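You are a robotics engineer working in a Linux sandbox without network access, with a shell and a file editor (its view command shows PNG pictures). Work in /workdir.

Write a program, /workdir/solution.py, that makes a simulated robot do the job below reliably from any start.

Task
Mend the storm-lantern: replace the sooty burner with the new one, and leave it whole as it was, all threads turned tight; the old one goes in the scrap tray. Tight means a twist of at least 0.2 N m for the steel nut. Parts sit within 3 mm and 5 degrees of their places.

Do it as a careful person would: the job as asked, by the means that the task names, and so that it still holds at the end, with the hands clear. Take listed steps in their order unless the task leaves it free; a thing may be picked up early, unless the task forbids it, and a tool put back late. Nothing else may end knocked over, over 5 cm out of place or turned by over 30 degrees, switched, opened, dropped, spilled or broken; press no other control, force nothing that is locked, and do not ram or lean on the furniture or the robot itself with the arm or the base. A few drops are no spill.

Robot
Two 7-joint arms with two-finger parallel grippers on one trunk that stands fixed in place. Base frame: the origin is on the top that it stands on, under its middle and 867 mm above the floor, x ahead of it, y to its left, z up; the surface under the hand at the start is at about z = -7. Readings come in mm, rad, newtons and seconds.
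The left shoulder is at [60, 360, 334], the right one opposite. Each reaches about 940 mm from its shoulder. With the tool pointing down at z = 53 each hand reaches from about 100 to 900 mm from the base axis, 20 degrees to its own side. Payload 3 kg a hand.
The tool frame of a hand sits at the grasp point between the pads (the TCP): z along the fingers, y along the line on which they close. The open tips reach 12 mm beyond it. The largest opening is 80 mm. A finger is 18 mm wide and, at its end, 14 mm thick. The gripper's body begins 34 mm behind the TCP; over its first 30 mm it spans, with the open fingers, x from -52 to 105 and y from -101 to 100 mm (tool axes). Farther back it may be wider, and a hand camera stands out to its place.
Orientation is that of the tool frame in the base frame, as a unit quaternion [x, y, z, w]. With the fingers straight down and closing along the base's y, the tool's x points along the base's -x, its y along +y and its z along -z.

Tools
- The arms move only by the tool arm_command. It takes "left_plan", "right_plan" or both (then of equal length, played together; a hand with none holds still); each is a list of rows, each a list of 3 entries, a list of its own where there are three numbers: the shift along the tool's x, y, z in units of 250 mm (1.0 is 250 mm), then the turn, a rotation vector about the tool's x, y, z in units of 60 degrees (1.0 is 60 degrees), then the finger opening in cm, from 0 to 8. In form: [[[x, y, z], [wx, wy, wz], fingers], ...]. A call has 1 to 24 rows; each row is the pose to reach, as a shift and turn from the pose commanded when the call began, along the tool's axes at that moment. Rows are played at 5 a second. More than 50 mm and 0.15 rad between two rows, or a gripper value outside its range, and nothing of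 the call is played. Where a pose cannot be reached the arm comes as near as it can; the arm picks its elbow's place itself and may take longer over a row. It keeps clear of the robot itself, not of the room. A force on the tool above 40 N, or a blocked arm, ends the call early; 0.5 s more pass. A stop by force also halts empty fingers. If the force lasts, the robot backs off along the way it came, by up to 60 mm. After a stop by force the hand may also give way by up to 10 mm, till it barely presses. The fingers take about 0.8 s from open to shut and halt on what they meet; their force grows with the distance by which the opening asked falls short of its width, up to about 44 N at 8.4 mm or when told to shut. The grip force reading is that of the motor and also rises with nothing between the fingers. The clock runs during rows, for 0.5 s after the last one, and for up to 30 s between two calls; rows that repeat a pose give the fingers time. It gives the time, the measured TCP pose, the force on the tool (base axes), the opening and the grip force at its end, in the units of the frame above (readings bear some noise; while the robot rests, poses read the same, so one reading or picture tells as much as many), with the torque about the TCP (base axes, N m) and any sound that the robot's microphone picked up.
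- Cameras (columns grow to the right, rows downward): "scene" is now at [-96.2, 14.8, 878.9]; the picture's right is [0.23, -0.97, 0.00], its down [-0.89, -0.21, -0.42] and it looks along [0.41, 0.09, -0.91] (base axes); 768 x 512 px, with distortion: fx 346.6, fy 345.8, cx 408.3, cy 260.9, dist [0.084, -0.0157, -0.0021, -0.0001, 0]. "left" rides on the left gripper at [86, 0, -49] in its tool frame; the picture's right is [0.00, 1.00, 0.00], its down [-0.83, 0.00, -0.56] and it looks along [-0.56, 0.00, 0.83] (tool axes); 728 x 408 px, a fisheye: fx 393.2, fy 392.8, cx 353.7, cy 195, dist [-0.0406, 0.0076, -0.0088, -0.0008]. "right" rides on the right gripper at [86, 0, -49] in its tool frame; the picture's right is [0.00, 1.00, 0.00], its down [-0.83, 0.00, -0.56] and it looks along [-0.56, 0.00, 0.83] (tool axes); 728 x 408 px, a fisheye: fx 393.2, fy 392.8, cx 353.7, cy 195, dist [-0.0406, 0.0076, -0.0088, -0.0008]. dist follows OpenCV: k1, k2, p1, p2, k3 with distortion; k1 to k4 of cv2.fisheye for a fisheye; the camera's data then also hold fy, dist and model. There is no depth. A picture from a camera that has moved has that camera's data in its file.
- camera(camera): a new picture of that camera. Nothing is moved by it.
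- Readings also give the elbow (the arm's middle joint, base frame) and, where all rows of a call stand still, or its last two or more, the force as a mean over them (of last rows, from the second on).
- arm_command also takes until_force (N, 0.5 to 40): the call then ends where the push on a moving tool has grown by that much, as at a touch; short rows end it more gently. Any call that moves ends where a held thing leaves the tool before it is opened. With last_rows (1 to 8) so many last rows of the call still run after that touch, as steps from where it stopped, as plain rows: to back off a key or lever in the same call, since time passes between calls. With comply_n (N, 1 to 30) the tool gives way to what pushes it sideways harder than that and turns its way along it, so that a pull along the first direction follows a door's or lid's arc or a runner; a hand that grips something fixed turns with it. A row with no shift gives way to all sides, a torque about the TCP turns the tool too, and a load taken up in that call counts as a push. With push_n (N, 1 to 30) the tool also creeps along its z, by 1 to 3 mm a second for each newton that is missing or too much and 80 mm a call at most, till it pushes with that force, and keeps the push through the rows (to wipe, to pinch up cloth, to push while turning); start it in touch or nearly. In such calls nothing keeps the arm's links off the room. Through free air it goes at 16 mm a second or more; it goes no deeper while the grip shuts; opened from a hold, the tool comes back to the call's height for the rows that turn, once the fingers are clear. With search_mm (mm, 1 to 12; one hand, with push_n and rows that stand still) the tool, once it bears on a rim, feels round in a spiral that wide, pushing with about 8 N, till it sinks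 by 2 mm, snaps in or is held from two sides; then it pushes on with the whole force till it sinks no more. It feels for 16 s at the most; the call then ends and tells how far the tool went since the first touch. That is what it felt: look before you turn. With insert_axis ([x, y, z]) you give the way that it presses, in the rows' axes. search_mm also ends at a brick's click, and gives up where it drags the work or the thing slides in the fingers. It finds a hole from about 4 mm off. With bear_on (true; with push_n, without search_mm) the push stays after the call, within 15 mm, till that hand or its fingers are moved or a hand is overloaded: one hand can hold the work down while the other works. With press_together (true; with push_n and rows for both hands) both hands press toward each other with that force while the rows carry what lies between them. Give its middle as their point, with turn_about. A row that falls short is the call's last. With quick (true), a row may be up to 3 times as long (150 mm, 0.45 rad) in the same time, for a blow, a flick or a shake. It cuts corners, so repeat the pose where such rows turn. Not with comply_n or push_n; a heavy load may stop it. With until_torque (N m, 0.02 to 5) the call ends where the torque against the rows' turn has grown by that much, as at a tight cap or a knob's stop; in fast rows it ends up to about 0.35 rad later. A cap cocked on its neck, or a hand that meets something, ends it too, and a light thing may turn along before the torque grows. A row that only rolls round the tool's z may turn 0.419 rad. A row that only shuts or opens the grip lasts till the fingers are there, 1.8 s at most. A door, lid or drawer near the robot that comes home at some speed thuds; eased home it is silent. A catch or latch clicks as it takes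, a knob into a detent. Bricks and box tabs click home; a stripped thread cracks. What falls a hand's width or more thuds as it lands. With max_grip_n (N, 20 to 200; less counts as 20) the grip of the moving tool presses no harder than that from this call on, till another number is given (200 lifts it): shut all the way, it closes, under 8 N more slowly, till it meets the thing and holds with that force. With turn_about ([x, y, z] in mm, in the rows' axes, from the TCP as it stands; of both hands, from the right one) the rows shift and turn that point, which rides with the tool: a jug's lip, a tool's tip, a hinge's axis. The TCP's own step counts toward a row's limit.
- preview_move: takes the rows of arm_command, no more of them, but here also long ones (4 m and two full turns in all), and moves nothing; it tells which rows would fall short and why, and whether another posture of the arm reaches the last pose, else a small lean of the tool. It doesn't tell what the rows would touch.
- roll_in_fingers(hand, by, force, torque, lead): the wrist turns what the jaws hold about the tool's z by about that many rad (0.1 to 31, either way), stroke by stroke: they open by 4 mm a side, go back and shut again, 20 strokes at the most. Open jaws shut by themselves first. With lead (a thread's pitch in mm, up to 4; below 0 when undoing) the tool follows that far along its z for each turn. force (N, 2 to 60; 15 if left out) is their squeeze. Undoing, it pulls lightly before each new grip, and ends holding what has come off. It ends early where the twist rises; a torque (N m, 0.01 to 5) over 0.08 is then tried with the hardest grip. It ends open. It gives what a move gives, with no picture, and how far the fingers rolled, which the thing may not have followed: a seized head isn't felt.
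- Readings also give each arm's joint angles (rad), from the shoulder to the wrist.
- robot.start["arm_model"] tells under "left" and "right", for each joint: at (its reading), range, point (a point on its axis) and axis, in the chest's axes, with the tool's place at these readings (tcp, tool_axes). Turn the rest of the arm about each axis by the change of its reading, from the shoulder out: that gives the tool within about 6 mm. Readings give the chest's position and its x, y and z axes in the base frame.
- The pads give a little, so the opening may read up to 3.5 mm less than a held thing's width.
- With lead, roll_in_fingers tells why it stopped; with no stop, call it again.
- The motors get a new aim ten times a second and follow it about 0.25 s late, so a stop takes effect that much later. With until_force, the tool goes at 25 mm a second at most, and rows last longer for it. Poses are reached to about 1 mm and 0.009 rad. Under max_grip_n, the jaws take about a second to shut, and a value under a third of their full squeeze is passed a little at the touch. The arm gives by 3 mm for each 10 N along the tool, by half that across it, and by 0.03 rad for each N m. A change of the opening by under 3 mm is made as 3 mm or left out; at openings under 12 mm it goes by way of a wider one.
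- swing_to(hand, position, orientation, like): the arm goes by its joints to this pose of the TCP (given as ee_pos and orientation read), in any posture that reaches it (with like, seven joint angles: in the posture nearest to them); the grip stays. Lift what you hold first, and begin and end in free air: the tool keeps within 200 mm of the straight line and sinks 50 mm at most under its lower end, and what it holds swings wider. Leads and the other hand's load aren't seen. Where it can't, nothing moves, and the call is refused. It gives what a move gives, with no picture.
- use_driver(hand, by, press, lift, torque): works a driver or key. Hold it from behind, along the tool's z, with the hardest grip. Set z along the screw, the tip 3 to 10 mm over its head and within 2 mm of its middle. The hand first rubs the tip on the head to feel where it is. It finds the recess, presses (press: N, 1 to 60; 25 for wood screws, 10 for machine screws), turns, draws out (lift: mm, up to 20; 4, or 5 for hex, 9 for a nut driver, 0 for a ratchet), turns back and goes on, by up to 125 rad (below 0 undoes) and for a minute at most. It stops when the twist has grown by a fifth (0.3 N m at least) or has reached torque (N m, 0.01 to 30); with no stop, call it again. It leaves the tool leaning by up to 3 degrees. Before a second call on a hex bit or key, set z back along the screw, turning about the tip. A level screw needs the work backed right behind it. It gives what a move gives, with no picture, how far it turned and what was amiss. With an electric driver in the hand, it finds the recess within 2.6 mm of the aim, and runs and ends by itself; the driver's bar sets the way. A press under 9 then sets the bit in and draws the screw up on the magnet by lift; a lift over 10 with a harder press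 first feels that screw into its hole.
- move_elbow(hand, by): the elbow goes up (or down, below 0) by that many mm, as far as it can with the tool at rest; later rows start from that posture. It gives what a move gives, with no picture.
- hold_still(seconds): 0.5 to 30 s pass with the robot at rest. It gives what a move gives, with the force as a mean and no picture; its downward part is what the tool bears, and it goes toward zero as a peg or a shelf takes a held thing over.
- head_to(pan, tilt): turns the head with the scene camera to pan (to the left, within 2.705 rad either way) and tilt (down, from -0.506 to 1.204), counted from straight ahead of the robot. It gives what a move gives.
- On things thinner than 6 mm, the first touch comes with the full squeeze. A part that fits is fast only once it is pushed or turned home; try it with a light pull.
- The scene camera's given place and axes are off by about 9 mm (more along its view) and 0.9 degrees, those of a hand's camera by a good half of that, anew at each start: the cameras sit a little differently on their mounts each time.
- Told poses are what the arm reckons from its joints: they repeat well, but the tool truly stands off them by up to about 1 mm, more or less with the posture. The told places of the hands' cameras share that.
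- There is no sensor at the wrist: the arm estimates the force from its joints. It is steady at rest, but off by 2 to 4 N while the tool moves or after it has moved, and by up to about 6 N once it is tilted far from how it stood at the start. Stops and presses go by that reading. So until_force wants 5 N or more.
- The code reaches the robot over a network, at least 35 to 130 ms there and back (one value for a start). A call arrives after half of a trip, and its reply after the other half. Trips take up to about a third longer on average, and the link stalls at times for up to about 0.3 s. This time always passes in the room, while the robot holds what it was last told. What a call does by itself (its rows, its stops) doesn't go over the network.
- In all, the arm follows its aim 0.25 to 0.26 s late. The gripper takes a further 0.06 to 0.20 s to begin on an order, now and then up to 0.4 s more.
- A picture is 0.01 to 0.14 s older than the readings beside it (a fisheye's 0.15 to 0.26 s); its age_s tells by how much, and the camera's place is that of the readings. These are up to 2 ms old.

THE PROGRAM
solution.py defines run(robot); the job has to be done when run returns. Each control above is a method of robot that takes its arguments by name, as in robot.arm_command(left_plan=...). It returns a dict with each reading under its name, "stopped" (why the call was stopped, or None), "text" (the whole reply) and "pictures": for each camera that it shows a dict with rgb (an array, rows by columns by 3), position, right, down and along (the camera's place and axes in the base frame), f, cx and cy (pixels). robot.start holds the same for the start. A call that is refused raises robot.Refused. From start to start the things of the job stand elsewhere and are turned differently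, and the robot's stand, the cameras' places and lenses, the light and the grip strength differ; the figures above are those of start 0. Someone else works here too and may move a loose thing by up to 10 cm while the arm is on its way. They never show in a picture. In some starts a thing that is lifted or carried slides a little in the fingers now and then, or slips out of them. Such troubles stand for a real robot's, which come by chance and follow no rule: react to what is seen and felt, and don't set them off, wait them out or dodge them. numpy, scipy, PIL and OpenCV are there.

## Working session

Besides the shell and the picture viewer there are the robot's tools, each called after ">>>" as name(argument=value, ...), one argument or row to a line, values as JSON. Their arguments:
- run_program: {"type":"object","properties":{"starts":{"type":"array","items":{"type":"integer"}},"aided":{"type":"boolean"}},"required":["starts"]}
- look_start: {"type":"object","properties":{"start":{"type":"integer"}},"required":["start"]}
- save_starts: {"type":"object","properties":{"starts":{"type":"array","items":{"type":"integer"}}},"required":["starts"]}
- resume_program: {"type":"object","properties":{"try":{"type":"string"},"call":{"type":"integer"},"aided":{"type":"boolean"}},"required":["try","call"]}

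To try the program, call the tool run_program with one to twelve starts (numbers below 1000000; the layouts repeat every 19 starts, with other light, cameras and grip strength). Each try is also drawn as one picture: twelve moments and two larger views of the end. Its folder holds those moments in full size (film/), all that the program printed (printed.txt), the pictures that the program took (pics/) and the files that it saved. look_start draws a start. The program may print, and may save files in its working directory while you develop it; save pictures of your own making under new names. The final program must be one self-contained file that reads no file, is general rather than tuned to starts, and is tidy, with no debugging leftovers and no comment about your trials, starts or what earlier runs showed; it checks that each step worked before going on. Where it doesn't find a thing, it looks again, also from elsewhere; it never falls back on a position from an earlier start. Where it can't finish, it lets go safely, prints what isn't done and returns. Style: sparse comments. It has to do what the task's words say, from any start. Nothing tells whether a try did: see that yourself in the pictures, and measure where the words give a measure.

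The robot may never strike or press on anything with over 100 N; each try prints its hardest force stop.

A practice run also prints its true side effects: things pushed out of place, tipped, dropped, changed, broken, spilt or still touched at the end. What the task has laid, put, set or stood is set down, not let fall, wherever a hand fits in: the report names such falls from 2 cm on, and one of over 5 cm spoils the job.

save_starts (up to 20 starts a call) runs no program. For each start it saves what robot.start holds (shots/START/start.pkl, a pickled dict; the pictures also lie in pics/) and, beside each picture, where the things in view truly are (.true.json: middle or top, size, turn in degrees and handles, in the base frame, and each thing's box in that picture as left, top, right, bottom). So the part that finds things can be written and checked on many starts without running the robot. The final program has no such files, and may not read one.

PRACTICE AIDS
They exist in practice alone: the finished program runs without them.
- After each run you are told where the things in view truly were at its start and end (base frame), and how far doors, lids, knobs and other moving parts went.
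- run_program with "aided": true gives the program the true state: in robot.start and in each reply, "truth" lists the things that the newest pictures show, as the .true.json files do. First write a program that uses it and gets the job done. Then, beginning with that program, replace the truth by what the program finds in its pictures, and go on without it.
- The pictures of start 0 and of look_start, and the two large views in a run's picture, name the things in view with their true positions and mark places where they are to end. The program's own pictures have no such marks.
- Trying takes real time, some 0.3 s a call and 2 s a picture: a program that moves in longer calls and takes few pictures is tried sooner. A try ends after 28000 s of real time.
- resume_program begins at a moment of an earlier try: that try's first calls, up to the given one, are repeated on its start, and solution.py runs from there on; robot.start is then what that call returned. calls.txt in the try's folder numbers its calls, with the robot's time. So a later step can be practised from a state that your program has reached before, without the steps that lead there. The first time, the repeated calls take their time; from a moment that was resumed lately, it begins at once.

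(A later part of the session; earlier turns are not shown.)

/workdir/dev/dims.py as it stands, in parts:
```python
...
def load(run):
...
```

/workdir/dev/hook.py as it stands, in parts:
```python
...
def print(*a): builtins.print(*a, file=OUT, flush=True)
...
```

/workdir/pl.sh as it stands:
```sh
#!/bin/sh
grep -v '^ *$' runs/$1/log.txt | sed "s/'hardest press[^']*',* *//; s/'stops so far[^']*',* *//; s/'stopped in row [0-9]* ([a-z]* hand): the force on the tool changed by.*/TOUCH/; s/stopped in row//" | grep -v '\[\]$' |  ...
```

>>> run_program(
  starts=[38,39,40,41,42,43,44,45,46,47,48,49],
  aided=true,
)

```text
start 38: the program ran to its end; ended at 1265 s after 792 calls; force stops 0; side effects: none; picture: runs/019_start38/film.png
truly, at the start (base frame, mm): red lantern tank middle [242.0, 142.0, 99.0], turned -102.0 degrees; new burner middle [333.0, 411.0, 29.0], turned -168.0 degrees; glass chimney middle [242.0, 142.0, 110.0], turned -102.0 degrees; red lantern hood middle [242.0, 142.0, 179.0], turned -102.0 degrees; steel nut middle [253.0, 196.0, 179.0], turned -102.0 degrees; steel nut middle [230.0, 88.0, 179.0], turned -102.0 degrees; sooty burner middle [242.0, 142.0, 68.0], turned -102.0 degrees; scrap top [226.0, -105.0, 10.0], turned -102.0 degrees; nut cracker lever middle [696.0, 171.0, 203.0], turned to -75.0 degrees (shut -75.0, open 4.0); soda bottle middle [560.0, -25.0, 97.0], turned -96.0 degrees; soda maker head middle [711.0, -162.0, 323.0], turned to 80.0 degrees (shut 0.0, open 80.0); gas button middle [765.0, -168.0, 331.0], slid to -0.0 (shut 0.0, open 5.0); pecan middle [582.0, 43.0, 7.0], turned -16.0 degrees; pecan middle [589.0, 98.0, 7.0], turned -16.0 degrees; pecan middle [627.0, 38.0, 7.0], turned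 -16.0 degrees; pecan middle [633.0, 93.0, 7.0], turned -16.0 degrees
truly, at the end (base frame, mm): red lantern tank middle [242.0, 147.0, 99.0], turned -106.0 degrees; new burner middle [242.0, 146.0, 68.0], turned 69.0 degrees; glass chimney middle [241.0, 147.0, 110.0], turned -102.0 degrees; red lantern hood middle [242.0, 147.0, 179.0], turned -106.0 degrees; steel nut middle [256.0, 200.0, 179.0], turned 22.0 degrees; steel nut middle [227.0, 94.0, 179.0], turned -52.0 degrees; sooty burner middle [225.0, -106.0, 33.0], turned 33.0 degrees; scrap top [226.0, -104.0, 10.0], turned -102.0 degrees; wind-up lamp switch middle [463.0, -537.0, 130.0], turned to -11.0 degrees (shut -11.0, open 11.0); lamp crank middle [448.0, -673.0, 46.0], turned to -0.0 degrees (shut 0.0, open 360.0); coffee caddy middle [445.0, 712.0, 39.0], turned -96.0 degrees
truly, parts that move: nut cracker lever turns from -75 (shut) to 4 (open) degrees: -75 at the start, -75 to -75 on the way, -75 at the end; soda maker head turns from 0 (shut) to 80 (open) degrees: 80 at the start, 80 to 80 on the way, 80 at the end; gas button slides from 0 (shut) to 5 (open) mm: -0 at the start, -0 to -0 on the way, -0 at the end; wind-up lamp switch turns from -11 (shut) to 11 (open) degrees: -11 at the start, -11 to -11 on the way, -11 at the end; pressing cup slides from 0 (shut) to 82 (open) mm: 82 at the start, 82 to 82 on the way, 82 at the end; filter tap turns from 0 (shut) to 90 (open) degrees: 0 at the start, 0 to 0 on the way, 0 at the end; lamp crank turns from 0 (shut) to 360 (open) degrees: -0 at the start, -0 to -0 on the way, -0 at the end

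start 39: the program ran to its end; ended at 1215 s after 758 calls; force stops 0; side effects: none; picture: runs/019_start39/film.png
truly, at the start (base frame, mm): red lantern tank middle [248.0, -30.0, 99.0], turned -102.0 degrees; new burner middle [302.0, 185.0, 30.0], turned -39.0 degrees; glass chimney middle [248.0, -30.0, 111.0], turned -102.0 degrees; red lantern hood middle [248.0, -30.0, 179.0], turned -102.0 degrees; steel nut middle [259.0, 24.0, 179.0], turned -102.0 degrees; steel nut middle [237.0, -84.0, 179.0], turned -102.0 degrees; sooty burner middle [248.0, -30.0, 69.0], turned -102.0 degrees; scrap top [240.0, -207.0, 11.0], turned -110.0 degrees; soda maker head middle [746.0, -306.0, 324.0], turned to 80.0 degrees (shut 0.0, open 80.0); filter top middle [754.0, -526.0, 348.0], turned -84.0 degrees; nut cracker lever middle [660.0, 17.0, 204.0], turned to -75.0 degrees (shut -75.0, open 4.0); gas button middle [801.0, -300.0, 332.0], slid to -0.0 (shut 0.0, open 5.0); filter tap middle [615.0, -541.0, 185.0], turned to 0.0 degrees (shut 0.0, open 90.0); filter crock middle [732.0, -529.0, 218.0], turned -84.0 degrees; pressing cup middle [647.0, 287.0, 199.0], slid to 82.0 (shut 0.0, open 82.0); soda maker middle [738.0, -307.0, 163.0], turned -84.0 degrees
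truly, at the end (base frame, mm): red lantern tank middle [250.0, -26.0, 99.0], turned -103.0 degrees; new burner middle [249.0, -27.0, 69.0], turned -107.0 degrees; glass chimney middle [249.0, -26.0, 111.0], turned -116.0 degrees; red lantern hood middle [249.0, -27.0, 179.0], turned -103.0 degrees; steel nut middle [262.0, 27.0, 179.0], turned -82.0 degrees; steel nut middle [237.0, -80.0, 179.0], turned -99.0 degrees; sooty burner middle [241.0, -209.0, 34.0], turned -175.0 degrees; scrap top [241.0, -208.0, 11.0], turned -110.0 degrees; wind-up lamp switch middle [585.0, -725.0, 131.0], turned to -11.0 degrees (shut -11.0, open 11.0); water jug middle [438.0, -650.0, 73.0], turned 66.0 degrees; filter tap middle [615.0, -541.0, 185.0], turned to 0.0 degrees (shut 0.0, open 90.0); wind-up lamp middle [588.0, -755.0, 63.0], turned -84.0 degrees; coffee bean jar middle [418.0, 594.0, 48.0], turned -84.0 degrees
truly, parts that move: soda maker head turns from 0 (shut) to 80 (open) degrees: 80 at the start, 80 to 80 on the way, 80 at the end; nut cracker lever turns from -75 (shut) to 4 (open) degrees: -75 at the start, -75 to -75 on the way, -75 at the end; gas button slides from 0 (shut) to 5 (open) mm: -0 at the start, -0 to -0 on the way, -0 at the end; filter tap turns from 0 (shut) to 90 (open) degrees: 0 at the start, 0 to 0 on the way, 0 at the end; pressing cup slides from 0 (shut) to 82 (open) mm: 82 at the start, 82 to 82 on the way, 82 at the end; wind-up lamp switch turns from -11 (shut) to 11 (open) degrees: -11 at the start, -11 to -11 on the way, -11 at the end

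start 40: the program ran to its end; ended at 1089 s after 696 calls; force stops 0; side effects: none; picture: runs/019_start40/film.png
truly, at the start (base frame, mm): red lantern tank middle [234.0, -165.0, 95.0], turned -130.0 degrees; new burner middle [218.0, 16.0, 25.0], turned 145.0 degrees; glass chimney middle [234.0, -165.0, 106.0], turned -130.0 degrees; red lantern hood middle [234.0, -165.0, 175.0], turned -130.0 degrees; steel nut middle [270.0, -123.0, 175.0], turned -130.0 degrees; steel nut middle [199.0, -208.0, 175.0], turned -130.0 degrees; sooty burner middle [234.0, -165.0, 64.0], turned -130.0 degrees; scrap top [276.0, -361.0, 6.0], turned -88.0 degrees; nut cracker lever middle [675.0, 0.0, 199.0], turned to -75.0 degrees (shut -75.0, open 4.0); soda bottle middle [577.0, -218.0, 93.0], turned -86.0 degrees; soda maker head middle [751.0, -326.0, 319.0], turned to 80.0 degrees (shut 0.0, open 80.0); pecan middle [583.0, -93.0, 4.0], turned -6.0 degrees; nut cracker middle [621.0, -5.0, 31.0], turned -86.0 degrees; pecan middle [628.0, -89.0, 4.0], turned -6.0 degrees; pecan middle [587.0, -148.0, 4.0], turned -6.0 degrees; pecan middle [632.0, -144.0, 4.0], turned -6.0 degrees
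truly, at the end (base frame, mm): red lantern tank middle [238.0, -164.0, 95.0], turned -133.0 degrees; new burner middle [238.0, -164.0, 64.0], turned -49.0 degrees; glass chimney middle [238.0, -165.0, 106.0], turned -141.0 degrees; red lantern hood middle [239.0, -164.0, 175.0], turned -133.0 degrees; steel nut middle [275.0, -124.0, 175.0], turned -108.0 degrees; steel nut middle [200.0, -204.0, 175.0], turned -99.0 degrees; sooty burner middle [276.0, -360.0, 29.0], turned -142.0 degrees; scrap top [277.0, -361.0, 6.0], turned -88.0 degrees; wind-up lamp switch middle [578.0, -740.0, 126.0], turned to -11.0 degrees (shut -11.0, open 11.0); water jug middle [432.0, -660.0, 68.0], turned 64.0 degrees; filter tap middle [613.0, -557.0, 180.0], turned to 0.0 degrees (shut 0.0, open 90.0); wind-up lamp middle [579.0, -770.0, 58.0], turned -86.0 degrees
truly, parts that move: nut cracker lever turns from -75 (shut) to 4 (open) degrees: -75 at the start, -75 to -75 on the way, -75 at the end; soda maker head turns from 0 (shut) to 80 (open) degrees: 80 at the start, 80 to 80 on the way, 80 at the end; wind-up lamp switch turns from -11 (shut) to 11 (open) degrees: -11 at the start, -11 to -11 on the way, -11 at the end; pressing cup slides from 0 (shut) to 82 (open) mm: 82 at the start, 82 to 82 on the way, 82 at the end; filter tap turns from 0 (shut) to 90 (open) degrees: 0 at the start, 0 to 0 on the way, 0 at the end

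start 41: the program ran to its end; ended at 1241 s after 750 calls; force stops 0; side effects: filter top broken; spilled 10 ml or g; something was spilt; picture: runs/019_start41/film.png
truly, at the start (base frame, mm): red lantern tank middle [273.0, 106.0, 96.0], turned -105.0 degrees; new burner middle [243.0, 342.0, 27.0], turned -178.0 degrees; glass chimney middle [273.0, 106.0, 108.0], turned -105.0 degrees; red lantern hood middle [273.0, 106.0, 176.0], turned -105.0 degrees; steel nut middle [287.0, 159.0, 176.0], turned -105.0 degrees; steel nut middle [259.0, 53.0, 176.0], turned -105.0 degrees; sooty burner middle [273.0, 106.0, 66.0], turned -105.0 degrees; scrap top [289.0, -154.0, 8.0], turned -94.0 degrees; soda maker head middle [710.0, -203.0, 321.0], turned to 80.0 degrees (shut 0.0, open 80.0); gas button middle [765.0, -205.0, 329.0], slid to -0.0 (shut 0.0, open 5.0); soda maker middle [702.0, -202.0, 160.0], turned -93.0 degrees; pressing cup middle [703.0, 398.0, 196.0], slid to 82.0 (shut 0.0, open 82.0); filter top middle [685.0, -422.0, 345.0], turned -93.0 degrees; nut cracker lever middle [674.0, 129.0, 201.0], turned to -75.0 degrees (shut -75.0, open 4.0); soda bottle middle [551.0, -75.0, 95.0], turned -93.0 degrees; filter crock middle [662.0, -421.0, 215.0], turned -93.0 degrees
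truly, at the end (base frame, mm): red lantern tank middle [279.0, 105.0, 96.0], turned -109.0 degrees; new burner middle [279.0, 104.0, 66.0], turned 64.0 degrees; glass chimney middle [279.0, 105.0, 108.0], turned -111.0 degrees; red lantern hood middle [279.0, 104.0, 176.0], turned -109.0 degrees; steel nut middle [297.0, 157.0, 176.0], turned -101.0 degrees; steel nut middle [261.0, 53.0, 176.0], turned -74.0 degrees; sooty burner middle [289.0, -154.0, 31.0], turned -148.0 degrees; scrap top [290.0, -154.0, 8.0], turned -94.0 degrees; wind-up lamp switch middle [487.0, -593.0, 128.0], turned to -11.0 degrees (shut -11.0, open 11.0); lamp crank middle [481.0, -729.0, 44.0], turned to -0.0 degrees (shut 0.0, open 360.0); coffee caddy middle [389.0, 653.0, 37.0], turned -93.0 degrees; wind-up lamp middle [485.0, -623.0, 60.0], turned -93.0 degrees; coffee bean jar middle [523.0, 737.0, 45.0], turned -93.0 degrees
truly, parts that move: soda maker head turns from 0 (shut) to 80 (open) degrees: 80 at the start, 79.9 to 80 on the way, 79.9 at the end; gas button slides from 0 (shut) to 5 (open) mm: -0 at the start, -0 to -0 on the way, -0 at the end; pressing cup slides from 0 (shut) to 82 (open) mm: 82 at the start, 82 to 82 on the way, 82 at the end; nut cracker lever turns from -75 (shut) to 4 (open) degrees: -75 at the start, -75 to -75 on the way, -75 at the end; wind-up lamp switch turns from -11 (shut) to 11 (open) degrees: -11 at the start, -11 to -11 on the way, -11 at the end; filter tap turns from 0 (shut) to 90 (open) degrees: 0 at the start, 0 to 0 on the way, 0 at the end; lamp crank turns from 0 (shut) to 360 (open) degrees: -0 at the start, -0 to -0 on the way, -0 at the end

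start 42: the program ran to its end; ended at 1472 s after 940 calls; force stops 0; side effects: none; picture: runs/019_start42/film.png
truly, at the start (base frame, mm): red lantern tank middle [224.0, 190.0, 100.0], turned -79.0 degrees; new burner middle [189.0, 366.0, 31.0], turned -163.0 degrees; glass chimney middle [224.0, 190.0, 112.0], turned -79.0 degrees; red lantern hood middle [224.0, 190.0, 180.0], turned -79.0 degrees; steel nut middle [213.0, 244.0, 180.0], turned -79.0 degrees; steel nut middle [235.0, 136.0, 180.0], turned -79.0 degrees; sooty burner middle [224.0, 190.0, 69.0], turned -79.0 degrees; scrap top [214.0, 3.0, 12.0], turned -108.0 degrees; nut cracker lever middle [659.0, 186.0, 205.0], turned to -75.0 degrees (shut -75.0, open 4.0); soda maker head middle [722.0, -142.0, 325.0], turned to 80.0 degrees (shut 0.0, open 80.0); soda bottle middle [553.0, -28.0, 99.0], turned -88.0 degrees; gas button middle [777.0, -140.0, 333.0], slid to -0.0 (shut 0.0, open 5.0); pressing cup middle [666.0, 456.0, 200.0], slid to 82.0 (shut 0.0, open 82.0); pecan middle [565.0, 42.0, 9.0], turned -8.0 degrees; pecan middle [563.0, 97.0, 9.0], turned -8.0 degrees; pecan middle [610.0, 44.0, 9.0], turned -8.0 degrees
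truly, at the end (base frame, mm): red lantern tank middle [217.0, 192.0, 100.0], turned -85.0 degrees; new burner middle [217.0, 192.0, 69.0], turned 101.0 degrees; glass chimney middle [217.0, 191.0, 112.0], turned -84.0 degrees; red lantern hood middle [218.0, 191.0, 180.0], turned -85.0 degrees; steel nut middle [212.0, 246.0, 180.0], turned 110.0 degrees; steel nut middle [222.0, 137.0, 180.0], turned 132.0 degrees; sooty burner middle [213.0, 5.0, 35.0], turned -55.0 degrees; scrap top [214.0, 4.0, 12.0], turned -108.0 degrees; wind-up lamp switch middle [531.0, -549.0, 131.0], turned to -11.0 degrees (shut -11.0, open 11.0); coffee bean jar middle [459.0, 779.0, 49.0], turned -88.0 degrees; coffee caddy middle [333.0, 685.0, 41.0], turned -88.0 degrees; lamp crank middle [535.0, -686.0, 48.0], turned to -0.0 degrees (shut 0.0, open 360.0)
truly, parts that move: nut cracker lever turns from -75 (shut) to 4 (open) degrees: -75 at the start, -75 to -75 on the way, -75 at the end; soda maker head turns from 0 (shut) to 80 (open) degrees: 80 at the start, 80 to 80 on the way, 80 at the end; gas button slides from 0 (shut) to 5 (open) mm: -0 at the start, -0 to -0 on the way, -0 at the end; pressing cup slides from 0 (shut) to 82 (open) mm: 82 at the start, 82 to 82 on the way, 82 at the end; wind-up lamp switch turns from -11 (shut) to 11 (open) degrees: -11 at the start, -11 to -11 on the way, -11 at the end; filter tap turns from 0 (shut) to 90 (open) degrees: 0 at the start, 0 to 0 on the way, 0 at the end; lamp crank turns from 0 (shut) to 360 (open) degrees: -0 at the start, -0 to -0 on the way, -0 at the end

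start 43: the program ran to its end; ended at 1234 s after 781 calls; force stops 0; side effects: none; picture: runs/019_start43/film.png
truly, at the start (base frame, mm): red lantern tank middle [258.0, 32.0, 95.0], turned -114.0 degrees; new burner middle [182.0, 175.0, 26.0], turned 65.0 degrees; glass chimney middle [258.0, 32.0, 107.0], turned -114.0 degrees; red lantern hood middle [258.0, 32.0, 175.0], turned -114.0 degrees; steel nut middle [280.0, 82.0, 175.0], turned -114.0 degrees; steel nut middle [236.0, -19.0, 175.0], turned -114.0 degrees; sooty burner middle [258.0, 32.0, 64.0], turned -114.0 degrees; scrap top [296.0, -145.0, 7.0], turned -91.0 degrees; soda maker head middle [700.0, -178.0, 320.0], turned to 80.0 degrees (shut 0.0, open 80.0); gas button middle [755.0, -178.0, 328.0], slid to -0.0 (shut 0.0, open 5.0); filter top middle [681.0, -397.0, 344.0], turned -91.0 degrees; filter tap middle [541.0, -395.0, 181.0], turned to 0.0 degrees (shut 0.0, open 90.0); filter crock middle [658.0, -397.0, 214.0], turned -91.0 degrees; nut cracker lever middle [654.0, 153.0, 200.0], turned to -75.0 degrees (shut -75.0, open 4.0); soda maker middle [692.0, -177.0, 159.0], turned -91.0 degrees; soda bottle middle [537.0, -55.0, 94.0], turned -91.0 degrees
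truly, at the end (base frame, mm): red lantern tank middle [256.0, 30.0, 95.0], turned -117.0 degrees; new burner middle [257.0, 29.0, 64.0], turned -8.0 degrees; glass chimney middle [256.0, 29.0, 107.0], turned -112.0 degrees; red lantern hood middle [256.0, 30.0, 175.0], turned -117.0 degrees; steel nut middle [281.0, 79.0, 175.0], turned -37.0 degrees; steel nut middle [231.0, -19.0, 175.0], turned 153.0 degrees; sooty burner middle [296.0, -146.0, 30.0], turned 153.0 degrees; scrap top [296.0, -146.0, 7.0], turned -91.0 degrees; wind-up lamp switch middle [488.0, -574.0, 126.0], turned to -11.0 degrees (shut -11.0, open 11.0); lamp crank middle [485.0, -710.0, 43.0], turned to -0.0 degrees (shut 0.0, open 360.0); coffee bean jar middle [486.0, 756.0, 44.0], turned -91.0 degrees; coffee caddy middle [355.0, 669.0, 36.0], turned -91.0 degrees; wind-up lamp middle [487.0, -604.0, 59.0], turned -91.0 degrees
truly, parts that move: soda maker head turns from 0 (shut) to 80 (open) degrees: 80 at the start, 80 to 80 on the way, 80 at the end; gas button slides from 0 (shut) to 5 (open) mm: -0 at the start, -0 to -0 on the way, -0 at the end; filter tap turns from 0 (shut) to 90 (open) degrees: 0 at the start, 0 to 0 on the way, 0 at the end; nut cracker lever turns from -75 (shut) to 4 (open) degrees: -75 at the start, -75 to -75 on the way, -75 at the end; pressing cup slides from 0 (shut) to 82 (open) mm: 82 at the start, 82 to 82 on the way, 82 at the end; wind-up lamp switch turns from -11 (shut) to 11 (open) degrees: -11 at the start, -11 to -11 on the way, -11 at the end; lamp crank turns from 0 (shut) to 360 (open) degrees: -0 at the start, -0 to -0 on the way, -0 at the end

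start 44: the program ran to its end; ended at 1197 s after 748 calls; force stops 0; side effects: none; picture: runs/019_start44/film.png
truly, at the start (base frame, mm): red lantern tank middle [292.0, -80.0, 96.0], turned -91.0 degrees; new burner middle [214.0, 108.0, 26.0], turned 67.0 degrees; glass chimney middle [292.0, -80.0, 107.0], turned -91.0 degrees; red lantern hood middle [292.0, -80.0, 176.0], turned -91.0 degrees; steel nut middle [293.0, -25.0, 176.0], turned -91.0 degrees; steel nut middle [291.0, -135.0, 176.0], turned -91.0 degrees; sooty burner middle [292.0, -80.0, 65.0], turned -91.0 degrees; scrap top [363.0, -280.0, 7.0], turned -80.0 degrees; nut cracker lever middle [655.0, 83.0, 200.0], turned to -75.0 degrees (shut -75.0, open 4.0); soda maker head middle [765.0, -232.0, 320.0], turned to 80.0 degrees (shut 0.0, open 80.0); filter tap middle [652.0, -476.0, 181.0], turned to 0.0 degrees (shut 0.0, open 90.0); gas button middle [819.0, -222.0, 328.0], slid to -0.0 (shut 0.0, open 5.0); filter top middle [790.0, -451.0, 344.0], turned -80.0 degrees; soda bottle middle [581.0, -144.0, 94.0], turned -80.0 degrees; pressing cup middle [622.0, 352.0, 195.0], slid to 82.0 (shut 0.0, open 82.0); mug middle [504.0, -409.0, 40.0], turned -60.0 degrees
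truly, at the end (base frame, mm): red lantern tank middle [294.0, -79.0, 96.0], turned -96.0 degrees; new burner middle [294.0, -80.0, 65.0], turned -167.0 degrees; glass chimney middle [295.0, -80.0, 107.0], turned 159.0 degrees; red lantern hood middle [295.0, -79.0, 176.0], turned -96.0 degrees; steel nut middle [300.0, -25.0, 176.0], turned -60.0 degrees; steel nut middle [289.0, -134.0, 176.0], turned -117.0 degrees; sooty burner middle [363.0, -282.0, 30.0], turned -166.0 degrees; scrap top [364.0, -281.0, 7.0], turned -80.0 degrees; wind-up lamp switch middle [636.0, -662.0, 127.0], turned to -11.0 degrees (shut -11.0, open 11.0); water jug middle [483.0, -598.0, 69.0], turned 70.0 degrees; coffee bean jar middle [371.0, 641.0, 44.0], turned -80.0 degrees
truly, parts that move: nut cracker lever turns from -75 (shut) to 4 (open) degrees: -75 at the start, -75 to -75 on the way, -75 at the end; soda maker head turns from 0 (shut) to 80 (open) degrees: 80 at the start, 80 to 80 on the way, 80 at the end; filter tap turns from 0 (shut) to 90 (open) degrees: 0 at the start, 0 to 0 on the way, 0 at the end; gas button slides from 0 (shut) to 5 (open) mm: -0 at the start, -0 to -0 on the way, -0 at the end; pressing cup slides from 0 (shut) to 82 (open) mm: 82 at the start, 82 to 82 on the way, 82 at the end; wind-up lamp switch turns from -11 (shut) to 11 (open) degrees: -11 at the start, -11 to -11 on the way, -11 at the end

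start 45: the program ran to its end; ended at 1174 s after 756 calls; force stops 0; side effects: none; picture: runs/019_start45/film.png
truly, at the start (base frame, mm): red lantern tank middle [225.0, -183.0, 93.0], turned -69.0 degrees; new burner middle [169.0, -20.0, 23.0], turned -67.0 degrees; glass chimney middle [225.0, -183.0, 104.0], turned -69.0 degrees; red lantern hood middle [225.0, -183.0, 173.0], turned -69.0 degrees; steel nut middle [205.0, -132.0, 173.0], turned -69.0 degrees; steel nut middle [245.0, -235.0, 173.0], turned -69.0 degrees; sooty burner middle [225.0, -183.0, 62.0], turned -69.0 degrees; scrap top [275.0, -343.0, 4.0], turned -83.0 degrees; nut cracker lever middle [639.0, 10.0, 197.0], turned to -75.0 degrees (shut -75.0, open 4.0); filter tap middle [604.0, -549.0, 178.0], turned to 0.0 degrees (shut 0.0, open 90.0); filter top middle [743.0, -531.0, 341.0], turned -83.0 degrees; soda maker head middle [731.0, -311.0, 317.0], turned to 80.0 degrees (shut 0.0, open 80.0); filter crock middle [721.0, -534.0, 211.0], turned -83.0 degrees; soda bottle middle [552.0, -213.0, 91.0], turned -83.0 degrees; mug middle [460.0, -473.0, 37.0], turned -63.0 degrees; gas button middle [786.0, -304.0, 325.0], slid to -0.0 (shut 0.0, open 5.0)
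truly, at the end (base frame, mm): red lantern tank middle [220.0, -184.0, 93.0], turned -74.0 degrees; new burner middle [220.0, -184.0, 62.0], turned -32.0 degrees; glass chimney middle [220.0, -185.0, 104.0], turned -77.0 degrees; red lantern hood middle [220.0, -184.0, 173.0], turned -74.0 degrees; steel nut middle [205.0, -131.0, 173.0], turned -18.0 degrees; steel nut middle [236.0, -237.0, 173.0], turned -67.0 degrees; sooty burner middle [276.0, -344.0, 27.0], turned -79.0 degrees; scrap top [275.0, -344.0, 4.0], turned -83.0 degrees; wind-up lamp switch middle [578.0, -733.0, 124.0], turned to -11.0 degrees (shut -11.0, open 11.0); water jug middle [429.0, -661.0, 66.0], turned 67.0 degrees; filter tap middle [604.0, -549.0, 178.0], turned to 0.0 degrees (shut 0.0, open 90.0); wind-up lamp middle [581.0, -763.0, 56.0], turned -83.0 degrees
truly, parts that move: nut cracker lever turns from -75 (shut) to 4 (open) degrees: -75 at the start, -75 to -75 on the way, -75 at the end; filter tap turns from 0 (shut) to 90 (open) degrees: 0 at the start, 0 to 0 on the way, 0 at the end; soda maker head turns from 0 (shut) to 80 (open) degrees: 80 at the start, 80 to 80 on the way, 80 at the end; gas button slides from 0 (shut) to 5 (open) mm: -0 at the start, -0 to -0 on the way, -0 at the end; wind-up lamp switch turns from -11 (shut) to 11 (open) degrees: -11 at the start, -11 to -11 on the way, -11 at the end; pressing cup slides from 0 (shut) to 82 (open) mm: 82 at the start, 82 to 82 on the way, 82 at the end

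start 46: the program ran to its end; ended at 1192 s after 746 calls; force stops 1, the hardest at 73 N; side effects: none; picture: runs/019_start46/film.png
truly, at the start (base frame, mm): red lantern tank middle [276.0, 39.0, 97.0], turned -91.0 degrees; new burner middle [171.0, 290.0, 27.0], turned 152.0 degrees; glass chimney middle [276.0, 39.0, 108.0], turned -91.0 degrees; red lantern hood middle [276.0, 39.0, 177.0], turned -91.0 degrees; steel nut middle [276.0, 94.0, 177.0], turned -91.0 degrees; steel nut middle [275.0, -16.0, 177.0], turned -91.0 degrees; sooty burner middle [276.0, 39.0, 66.0], turned -91.0 degrees; scrap top [331.0, -131.0, 8.0], turned -83.0 degrees; soda maker head middle [735.0, -107.0, 321.0], turned to 80.0 degrees (shut 0.0, open 80.0); filter top middle [747.0, -328.0, 345.0], turned -83.0 degrees; gas button middle [790.0, -101.0, 329.0], slid to -0.0 (shut 0.0, open 5.0); pressing cup middle [628.0, 484.0, 197.0], slid to 82.0 (shut 0.0, open 82.0); nut cracker lever middle [645.0, 214.0, 201.0], turned to -75.0 degrees (shut -75.0, open 4.0); filter tap middle [608.0, -345.0, 182.0], turned to 0.0 degrees (shut 0.0, open 90.0); filter crock middle [724.0, -330.0, 215.0], turned -83.0 degrees; soda maker middle [727.0, -108.0, 160.0], turned -83.0 degrees
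truly, at the end (base frame, mm): red lantern tank middle [275.0, 39.0, 97.0], turned -95.0 degrees; new burner middle [275.0, 39.0, 66.0], turned -146.0 degrees; glass chimney middle [276.0, 39.0, 108.0], turned -98.0 degrees; red lantern hood middle [275.0, 39.0, 177.0], turned -95.0 degrees; steel nut middle [280.0, 94.0, 177.0], turned -51.0 degrees; steel nut middle [270.0, -16.0, 177.0], turned 4.0 degrees; sooty burner middle [331.0, -133.0, 31.0], turned -27.0 degrees; scrap top [332.0, -132.0, 8.0], turned -83.0 degrees; coffee bean jar middle [395.0, 788.0, 45.0], turned -83.0 degrees; coffee caddy middle [277.0, 683.0, 37.0], turned -83.0 degrees; wind-up lamp switch middle [580.0, -529.0, 128.0], turned to -11.0 degrees (shut -11.0, open 11.0)
truly, parts that move: soda maker head turns from 0 (shut) to 80 (open) degrees: 80 at the start, 80 to 80 on the way, 80 at the end; gas button slides from 0 (shut) to 5 (open) mm: -0 at the start, -0 to -0 on the way, -0 at the end; pressing cup slides from 0 (shut) to 82 (open) mm: 82 at the start, 82 to 82 on the way, 82 at the end; nut cracker lever turns from -75 (shut) to 4 (open) degrees: -75 at the start, -75 to -75 on the way, -75 at the end; filter tap turns from 0 (shut) to 90 (open) degrees: 0 at the start, 0 to 0 on the way, 0 at the end; wind-up lamp switch turns from -11 (shut) to 11 (open) degrees: -11 at the start, -11 to -11 on the way, -11 at the end; lamp crank turns from 0 (shut) to 360 (open) degrees: -0 at the start, -0 to -0 on the way, -0 at the end

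start 47: the program ran to its end; ended at 737 s after 480 calls; force stops 0; side effects: none; picture: runs/019_start47/film.png
truly, at the start (base frame, mm): red lantern tank middle [219.0, -134.0, 98.0], turned -65.0 degrees; new burner middle [150.0, 46.0, 28.0], turned -78.0 degrees; glass chimney middle [219.0, -134.0, 109.0], turned -65.0 degrees; red lantern hood middle [219.0, -134.0, 178.0], turned -65.0 degrees; steel nut middle [196.0, -85.0, 178.0], turned -65.0 degrees; steel nut middle [243.0, -184.0, 178.0], turned -65.0 degrees; sooty burner middle [219.0, -134.0, 67.0], turned -65.0 degrees; scrap top [311.0, -290.0, 9.0], turned -148.0 degrees; nut cracker lever middle [638.0, -40.0, 203.0], turned to -75.0 degrees (shut -75.0, open 4.0); soda bottle middle [579.0, -271.0, 96.0], turned -76.0 degrees; scrap tray middle [311.0, -290.0, 16.0], turned -148.0 degrees; pressing cup middle [589.0, 226.0, 198.0], slid to 82.0 (shut 0.0, open 82.0); mug middle [519.0, -540.0, 42.0], turned -56.0 degrees; pecan middle [563.0, -146.0, 7.0], turned 4.0 degrees; nut cracker middle [586.0, -53.0, 34.0], turned -76.0 degrees; soda maker head middle [768.0, -347.0, 322.0], turned to 80.0 degrees (shut 0.0, open 80.0)
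truly, at the end (base frame, mm): red lantern tank middle [217.0, -132.0, 98.0], turned -66.0 degrees; new burner middle [150.0, 46.0, 28.0], turned -78.0 degrees; glass chimney middle [217.0, -132.0, 109.0], turned -66.0 degrees; red lantern hood middle [218.0, -131.0, 178.0], turned -66.0 degrees; steel nut middle [325.0, -465.0, 13.0], turned 21.0 degrees; steel nut middle [299.0, -381.0, 13.0], turned 87.0 degrees; sooty burner middle [217.0, -132.0, 67.0], turned -66.0 degrees; scrap top [311.0, -289.0, 9.0], turned -148.0 degrees; water jug middle [510.0, -731.0, 71.0], turned 74.0 degrees; wind-up lamp switch middle [667.0, -785.0, 129.0], turned to -11.0 degrees (shut -11.0, open 11.0); filter tap middle [671.0, -598.0, 184.0], turned to 0.0 degrees (shut 0.0, open 90.0)
truly, parts that move: nut cracker lever turns from -75 (shut) to 4 (open) degrees: -75 at the start, -75 to -75 on the way, -75 at the end; pressing cup slides from 0 (shut) to 82 (open) mm: 82 at the start, 82 to 82 on the way, 82 at the end; soda maker head turns from 0 (shut) to 80 (open) degrees: 80 at the start, 80 to 80 on the way, 80 at the end; wind-up lamp switch turns from -11 (shut) to 11 (open) degrees: -11 at the start, -11 to -11 on the way, -11 at the end; filter tap turns from 0 (shut) to 90 (open) degrees: 0 at the start, 0 to 0 on the way, 0 at the end

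start 48: the program ran to its end; ended at 1158 s after 726 calls; force stops 0; side effects: none; picture: runs/019_start48/film.png
truly, at the start (base frame, mm): red lantern tank middle [238.0, -118.0, 96.0], turned -83.0 degrees; new burner middle [189.0, 36.0, 26.0], turned 93.0 degrees; glass chimney middle [238.0, -118.0, 107.0], turned -83.0 degrees; red lantern hood middle [238.0, -118.0, 176.0], turned -83.0 degrees; steel nut middle [232.0, -63.0, 176.0], turned -83.0 degrees; steel nut middle [244.0, -173.0, 176.0], turned -83.0 degrees; sooty burner middle [238.0, -118.0, 65.0], turned -83.0 degrees; scrap top [282.0, -346.0, 7.0], turned -87.0 degrees; nut cracker lever middle [639.0, -45.0, 200.0], turned to -75.0 degrees (shut -75.0, open 4.0); filter tap middle [584.0, -602.0, 181.0], turned to 0.0 degrees (shut 0.0, open 90.0); mug middle [442.0, -520.0, 40.0], turned -65.0 degrees; soda maker head middle [719.0, -369.0, 320.0], turned to 80.0 degrees (shut 0.0, open 80.0); scrap tray middle [282.0, -346.0, 14.0], turned -87.0 degrees; soda bottle middle [544.0, -264.0, 94.0], turned -85.0 degrees; pressing cup middle [632.0, 226.0, 196.0], slid to 82.0 (shut 0.0, open 82.0); wiping cloth middle [303.0, -568.0, -3.0], its own corners [[218.0, -492.0, 0.0], [226.0, -649.0, -3.0], [383.0, -643.0, -1.0], [375.0, -486.0, -3.0]], 100% lying open
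truly, at the end (base frame, mm): red lantern tank middle [239.0, -117.0, 96.0], turned -88.0 degrees; new burner middle [239.0, -117.0, 65.0], turned -32.0 degrees; glass chimney middle [239.0, -117.0, 107.0], turned 166.0 degrees; red lantern hood middle [239.0, -116.0, 176.0], turned -88.0 degrees; steel nut middle [237.0, -62.0, 176.0], turned -45.0 degrees; steel nut middle [241.0, -172.0, 176.0], turned 47.0 degrees; sooty burner middle [282.0, -347.0, 30.0], turned -91.0 degrees; scrap top [282.0, -346.0, 7.0], turned -87.0 degrees; wind-up lamp switch middle [550.0, -785.0, 127.0], turned to -11.0 degrees (shut -11.0, open 11.0); filter tap middle [584.0, -602.0, 181.0], turned to 0.0 degrees (shut 0.0, open 90.0); water jug middle [404.0, -707.0, 69.0], turned 65.0 degrees; filter top middle [723.0, -590.0, 344.0], turned -85.0 degrees; wind-up lamp middle [552.0, -815.0, 59.0], turned -85.0 degrees
truly, parts that move: nut cracker lever turns from -75 (shut) to 4 (open) degrees: -75 at the start, -75 to -75 on the way, -75 at the end; filter tap turns from 0 (shut) to 90 (open) degrees: 0 at the start, 0 to 0 on the way, 0 at the end; soda maker head turns from 0 (shut) to 80 (open) degrees: 80 at the start, 80 to 80 on the way, 80 at the end; pressing cup slides from 0 (shut) to 82 (open) mm: 82 at the start, 82 to 82 on the way, 82 at the end; wind-up lamp switch turns from -11 (shut) to 11 (open) degrees: -11 at the start, -11 to -11 on the way, -11 at the end; gas button slides from 0 (shut) to 5 (open) mm: -0 at the start, -0 to -0 on the way, -0 at the end

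start 49: the program ran to its end; ended at 1311 s after 817 calls; force stops 4, the hardest at 76 N; side effects: none; picture: runs/019_start49/film.png
truly, at the start (base frame, mm): red lantern tank middle [260.0, 55.0, 100.0], turned -79.0 degrees; new burner middle [366.0, 315.0, 14.0], turned -12.0 degrees; glass chimney middle [260.0, 55.0, 111.0], turned -79.0 degrees; red lantern hood middle [260.0, 55.0, 180.0], turned -79.0 degrees; steel nut middle [250.0, 109.0, 180.0], turned -79.0 degrees; steel nut middle [271.0, 1.0, 180.0], turned -79.0 degrees; sooty burner middle [260.0, 55.0, 69.0], turned -79.0 degrees; scrap top [309.0, -89.0, 11.0], turned -84.0 degrees; soda maker head middle [738.0, -80.0, 324.0], turned to 80.0 degrees (shut 0.0, open 80.0); nut cracker lever middle [642.0, 239.0, 204.0], turned to -75.0 degrees (shut -75.0, open 4.0); gas button middle [793.0, -73.0, 333.0], slid to -0.0 (shut 0.0, open 5.0); soda bottle middle [558.0, 16.0, 98.0], turned -82.0 degrees; filter top middle [753.0, -300.0, 348.0], turned -82.0 degrees; filter tap middle [615.0, -320.0, 185.0], turned to 0.0 degrees (shut 0.0, open 90.0); pressing cup middle [621.0, 509.0, 200.0], slid to 82.0 (shut 0.0, open 82.0); soda maker middle [730.0, -81.0, 163.0], turned -82.0 degrees
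truly, at the end (base frame, mm): red lantern tank middle [257.0, 55.0, 100.0], turned -85.0 degrees; new burner middle [257.0, 55.0, 69.0], turned -82.0 degrees; glass chimney middle [257.0, 56.0, 111.0], turned -19.0 degrees; red lantern hood middle [257.0, 56.0, 180.0], turned -85.0 degrees; steel nut middle [252.0, 110.0, 180.0], turned 37.0 degrees; steel nut middle [262.0, 1.0, 180.0], turned 21.0 degrees; sooty burner middle [310.0, -89.0, 34.0], turned 173.0 degrees; scrap top [309.0, -89.0, 11.0], turned -84.0 degrees; coffee bean jar middle [382.0, 809.0, 48.0], turned -82.0 degrees; pressing cup middle [621.0, 509.0, 200.0], slid to 82.0 (shut 0.0, open 82.0); coffee caddy middle [266.0, 702.0, 41.0], turned -82.0 degrees
truly, parts that move: soda maker head turns from 0 (shut) to 80 (open) degrees: 80 at the start, 80 to 80 on the way, 80 at the end; nut cracker lever turns from -75 (shut) to 4 (open) degrees: -75 at the start, -75 to -75 on the way, -75 at the end; gas button slides from 0 (shut) to 5 (open) mm: -0 at the start, -0 to -0 on the way, -0 at the end; filter tap turns from 0 (shut) to 90 (open) degrees: 0 at the start, 0 to 0 on the way, 0 at the end; pressing cup slides from 0 (shut) to 82 (open) mm: 82 at the start, 82 to 82 on the way, 82 at the end; wind-up lamp switch turns from -11 (shut) to 11 (open) degrees: -11 at the start, -11 to -11 on the way, -11 at the end; lamp crank turns from 0 (shut) to 360 (open) degrees: -0 at the start, -0 to -0 on the way, -0 at the end
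```

```bash
cd /workdir; cat > dev/sm.sh <<'EOF'
#!/bin/bash
cd /workdir
for d in runs/$1_start*; do r=${d#runs/}; echo "== $r"; ./pl.sh $r ${2:-170} | grep -E 'Trying|Stopped|leant|blocked|preview|review #|thud|Traceback|Error|REFUSED|sound|out of its' | uniq | head -${3:-14}; done
EOF
chmod +x dev/sm.sh; dev/sm.sh 019
```

```text
== 019_start38
1252.9 review #787 new burner [242 146 68] err [0.2 -0.2 -1.5] s0.42
1252.9 review #788 new burner [242 146 68] err [0.3 -0.1 -1.5] s0.42
== 019_start39
1200.3 review #753 new burner [249 -27 69] err [0.3 -0.7 -1.4] s0.39
1200.3 review #754 new burner [249 -27 69] err [0.3 -0.7 -1.4] s0.42
== 019_start40
 446.8 REFUSED swing_to it found no way there; nothing moved
Trying again: the arm would have to twist
1079.7 review #692 new burner [238 -164 64] err [0.5 -0.6 -1.3] s0.46
1079.7 review #693 new burner [238 -164 64] err [0.5 -0.4 -1.3] s0.46
== 019_start41
 4.6 #1 right [379.6 -769.8 449.3] f [0.2, -0.1, -0.3] ['heard: crash, thud']
1231.1 review #746 new burner [279 104 66] err [0.1 -0.2 -1.1] s0.44
1231.1 review #747 new burner [279 104 66] err [0.1 -0.3 -1.1] s0.44
== 019_start42
 333.4 REFUSED swing_to it found no way there; nothing moved
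Trying again: the arm would have to twist
Trying again: the nut has turned in the fingers
Trying again: there is no room for the nut
Trying again: the nut has turned in the fingers
Trying again: there is no room for the nut
Trying again: the nut has turned in the fingers
Trying again: something lies under the nut
Trying again: the nut has turned in the fingers
Trying again: there is no room for the nut
Trying again: the nut has turned in the fingers
Trying again: something lies under the nut
Trying again: the nut is not where it was
Trying again: the nut left the fingers
== 019_start43
Trying again: the hood is not where it was
1223.9 review #777 new burner [257 29 64] err [-1.1 -0.8 -0.1] s0.37
1223.9 review #778 new burner [257 29 64] err [-1.2 -0.8 -0.1] s0.39
== 019_start44
 458.3 REFUSED swing_to it found no way there; nothing moved
Trying again: the arm would have to twist
 470.4 REFUSED swing_to it found no way there; nothing moved
Trying again: the arm would have to twist
1185.6 review #744 new burner [294 -80 65] err [-0.1 -0.5 -1.2] s0.48
1185.6 review #745 new burner [294 -80 65] err [0.1 -0.5 -1.2] s0.47
== 019_start45
Trying again: something lies under the nut
1161.8 review #751 new burner [220 -184 62] err [-0. 0.5 -1.1] s0.42
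1161.8 review #752 new burner [220 -184 62] err [-0.1 0.2 -1.1] s0.41
== 019_start46
Trying again: 5 (left hand): the force on the tool passed its limit at 73 N (the readings are from after the stop); the commanded pose is now the measured one
1179.3 review #741 new burner [275 39 66] err [-0.1 -0.7 -1.1] s0.46
1179.3 review #742 new burner [275 39 66] err [-0. -0.9 -0.8] s0.45
== 019_start47
Trying again: a pose was out of reach
Trying again: the hood did not come free
Stopped: it went wrong too often. Not done: take the hood off; take the chimney off; put the sooty burner in the scrap tray; fit the new burner; fit the chimney; fit the 
== 019_start48
 497.2 REFUSED swing_to it found no way there; nothing moved
Trying again: the arm would have to twist
1144.7 review #721 new burner [239 -117 65] err [-0.4 0.1 -1.5] s0.45
1144.7 review #722 new burner [239 -117 65] err [0.1 -0.3 -1.4] s0.45
== 019_start49
Trying again: a pose was out of reach
Trying again: the new burner has moved
Trying again: 11 (right hand): the force on the tool passed its limit at 40 N (the readings are from after the stop); the commanded pose is now the measured one
Trying again: 12 (right hand): the force on the tool passed its limit at 40 N (the readings are from after the stop); the commanded pose is now the measured one
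Trying again: 10 (right hand): the force on the tool passed its limit at 53 N (the readings are from after the stop); the commanded pose is now the measured one
Trying again: 10 (right hand): the force on the tool passed its limit at 76 N (the readings are from after the stop); the commanded pose is now the measured one
1299.1 review #812 new burner [257 55 69] err [0.3 -0.7 -0.9] s0.46
1299.1 review #813 new burner [257 55 69] err [-0.2 -0.5 -0.9] s0.45
```

```bash
cd /workdir && python3 - <<'EOF'
import pickle,numpy as np
for n in range(38):
    s=pickle.load(open(f'shots/{n}/start.pkl','rb'))
    if n<19 or n==22: print(n,s['left_ee_pos'],s['right_ee_pos'],s['right_orientation'],s['left_orientation'])
EOF
head -3 runs/019_start41/calls.txt | cut -c1-400; ./pl.sh 019_start41 | head -5; ls runs/019_start41/pics | head -5
```

```text
0 [464.6, 422.1, 445.7] [484.6, -17.7, 394.4] [0.0, 1.0, 0.0, 0.0] [0.0, 1.0, 0.0, 0.0]
1 [561.8, 133.5, 450.5] [466.8, -385.6, 358.0] [0.0, 1.0, 0.001, 0.001] [-0.001, 1.0, 0.0, 0.0]
2 [524.4, -22.6, 375.8] [414.2, -552.9, 374.5] [0.0, 1.0, 0.0, 0.0] [0.0, 1.0, 0.0, 0.0]
3 [378.5, 351.6, 400.9] [665.4, -157.9, 441.5] [0.0, 1.0, 0.0, 0.0] [-0.001, 1.0, -0.002, 0.0]
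4 [434.1, 537.9, 414.8] [518.5, 10.7, 364.0] [0.0, 1.0, 0.001, 0.001] [0.0, 1.0, 0.001, 0.001]
5 [497.0, 224.4, 426.4] [603.3, -192.8, 354.4] [-0.001, 1.0, 0.0, 0.0] [0.0, 1.0, 0.0, 0.0]
6 [483.5, 39.4, 385.2] [473.3, -447.9, 346.1] [0.001, 1.0, 0.0, 0.0] [0.0, 1.0, -0.001, 0.0]
7 [534.4, -48.3, 368.3] [401.3, -422.0, 439.7] [0.0, 1.0, 0.0, -0.001] [0.0, 1.0, 0.0, 0.001]
8 [536.0, 256.7, 369.0] [522.7, -235.6, 408.0] [0.0, 1.0, 0.0, 0.0] [-0.002, 1.0, -0.001, -0.001]
9 [476.8, -87.4, 398.1] [345.6, -530.0, 365.9] [0.0, 1.0, 0.0, -0.001] [0.001, 1.0, 0.0, 0.0]
10 [520.5, -101.5, 437.1] [381.2, -410.4, 408.3] [0.0, 1.0, 0.0, 0.0] [0.0, 1.0, -0.001, 0.0]
11 [466.4, 326.0, 427.4] [601.3, -188.3, 369.5] [0.0, 1.0, 0.0, 0.0] [0.0, 1.0, 0.0, 0.0]
12 [484.2, -28.7, 374.5] [391.5, -436.1, 347.0] [-0.001, 1.0, 0.002, 0.0] [-0.001, 1.0, -0.001, 0.0]
13 [515.1, 123.4, 399.8] [555.2, -349.8, 374.7] [-0.001, 1.0, 0.0, 0.0] [0.001, 1.0, 0.001, -0.001]
14 [484.2, -32.1, 441.8] [396.6, -440.8, 372.4] [0.001, 1.0, 0.0, -0.001] [0.0, 1.0, 0.0, 0.0]
15 [411.5, 531.4, 364.3] [668.8, -47.2, 351.3] [0.0, 1.0, 0.0, 0.0] [-0.001, 1.0, 0.0, 0.0]
16 [404.7, 426.3, 378.1] [552.5, 108.5, 376.2] [0.001, 1.0, 0.0, 0.0] [0.0, 1.0, -0.001, 0.001]
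17 [579.5, 129.9, 372.0] [554.3, -341.9, 375.2] [0.0, 1.0, 0.0, 0.0] [-0.001, 1.0, 0.001, 0.0]
18 [493.5, 486.4, 363.3] [483.2, -45.7, 424.6] [0.0, 1.0, 0.0, 0.0] [0.0, 1.0, 0.0, 0.0]
22 [497.6, 375.1, 356.9] [479.2, -74.7, 342.3] [0.0, 1.0, -0.001, -0.001] [0.0, 1.0, 0.0, -0.001]
1 4.6 s arm_command
2 6.8 s swing_to
3 9.1 s arm_command
 4.6 #1 right [379.6 -769.8 449.3] f [0.2, -0.1, -0.3] ['heard: crash, thud']
 6.8 swing r [0.5 -0.5 -1.2 1.9 -0.4 1.5 0.1] [380 -770 450] 
 17.2 swing l [0.5 -0.5 -1.2 1.9 -0.4 1.5 0.1] [380 769 449] 
 22.7 swing r [-0.2 -0.5 -0.1 2.3 -0.2 1.8 -0.2] [343 -480 420] 
 26.4 find #19 4 s0.41 lantern [273 106 96] err [4.8 -4.5 0.8] yaw -105 e0.9
000_left.json
000_left.png
000_right.json
000_right.png
000_scene.json
```

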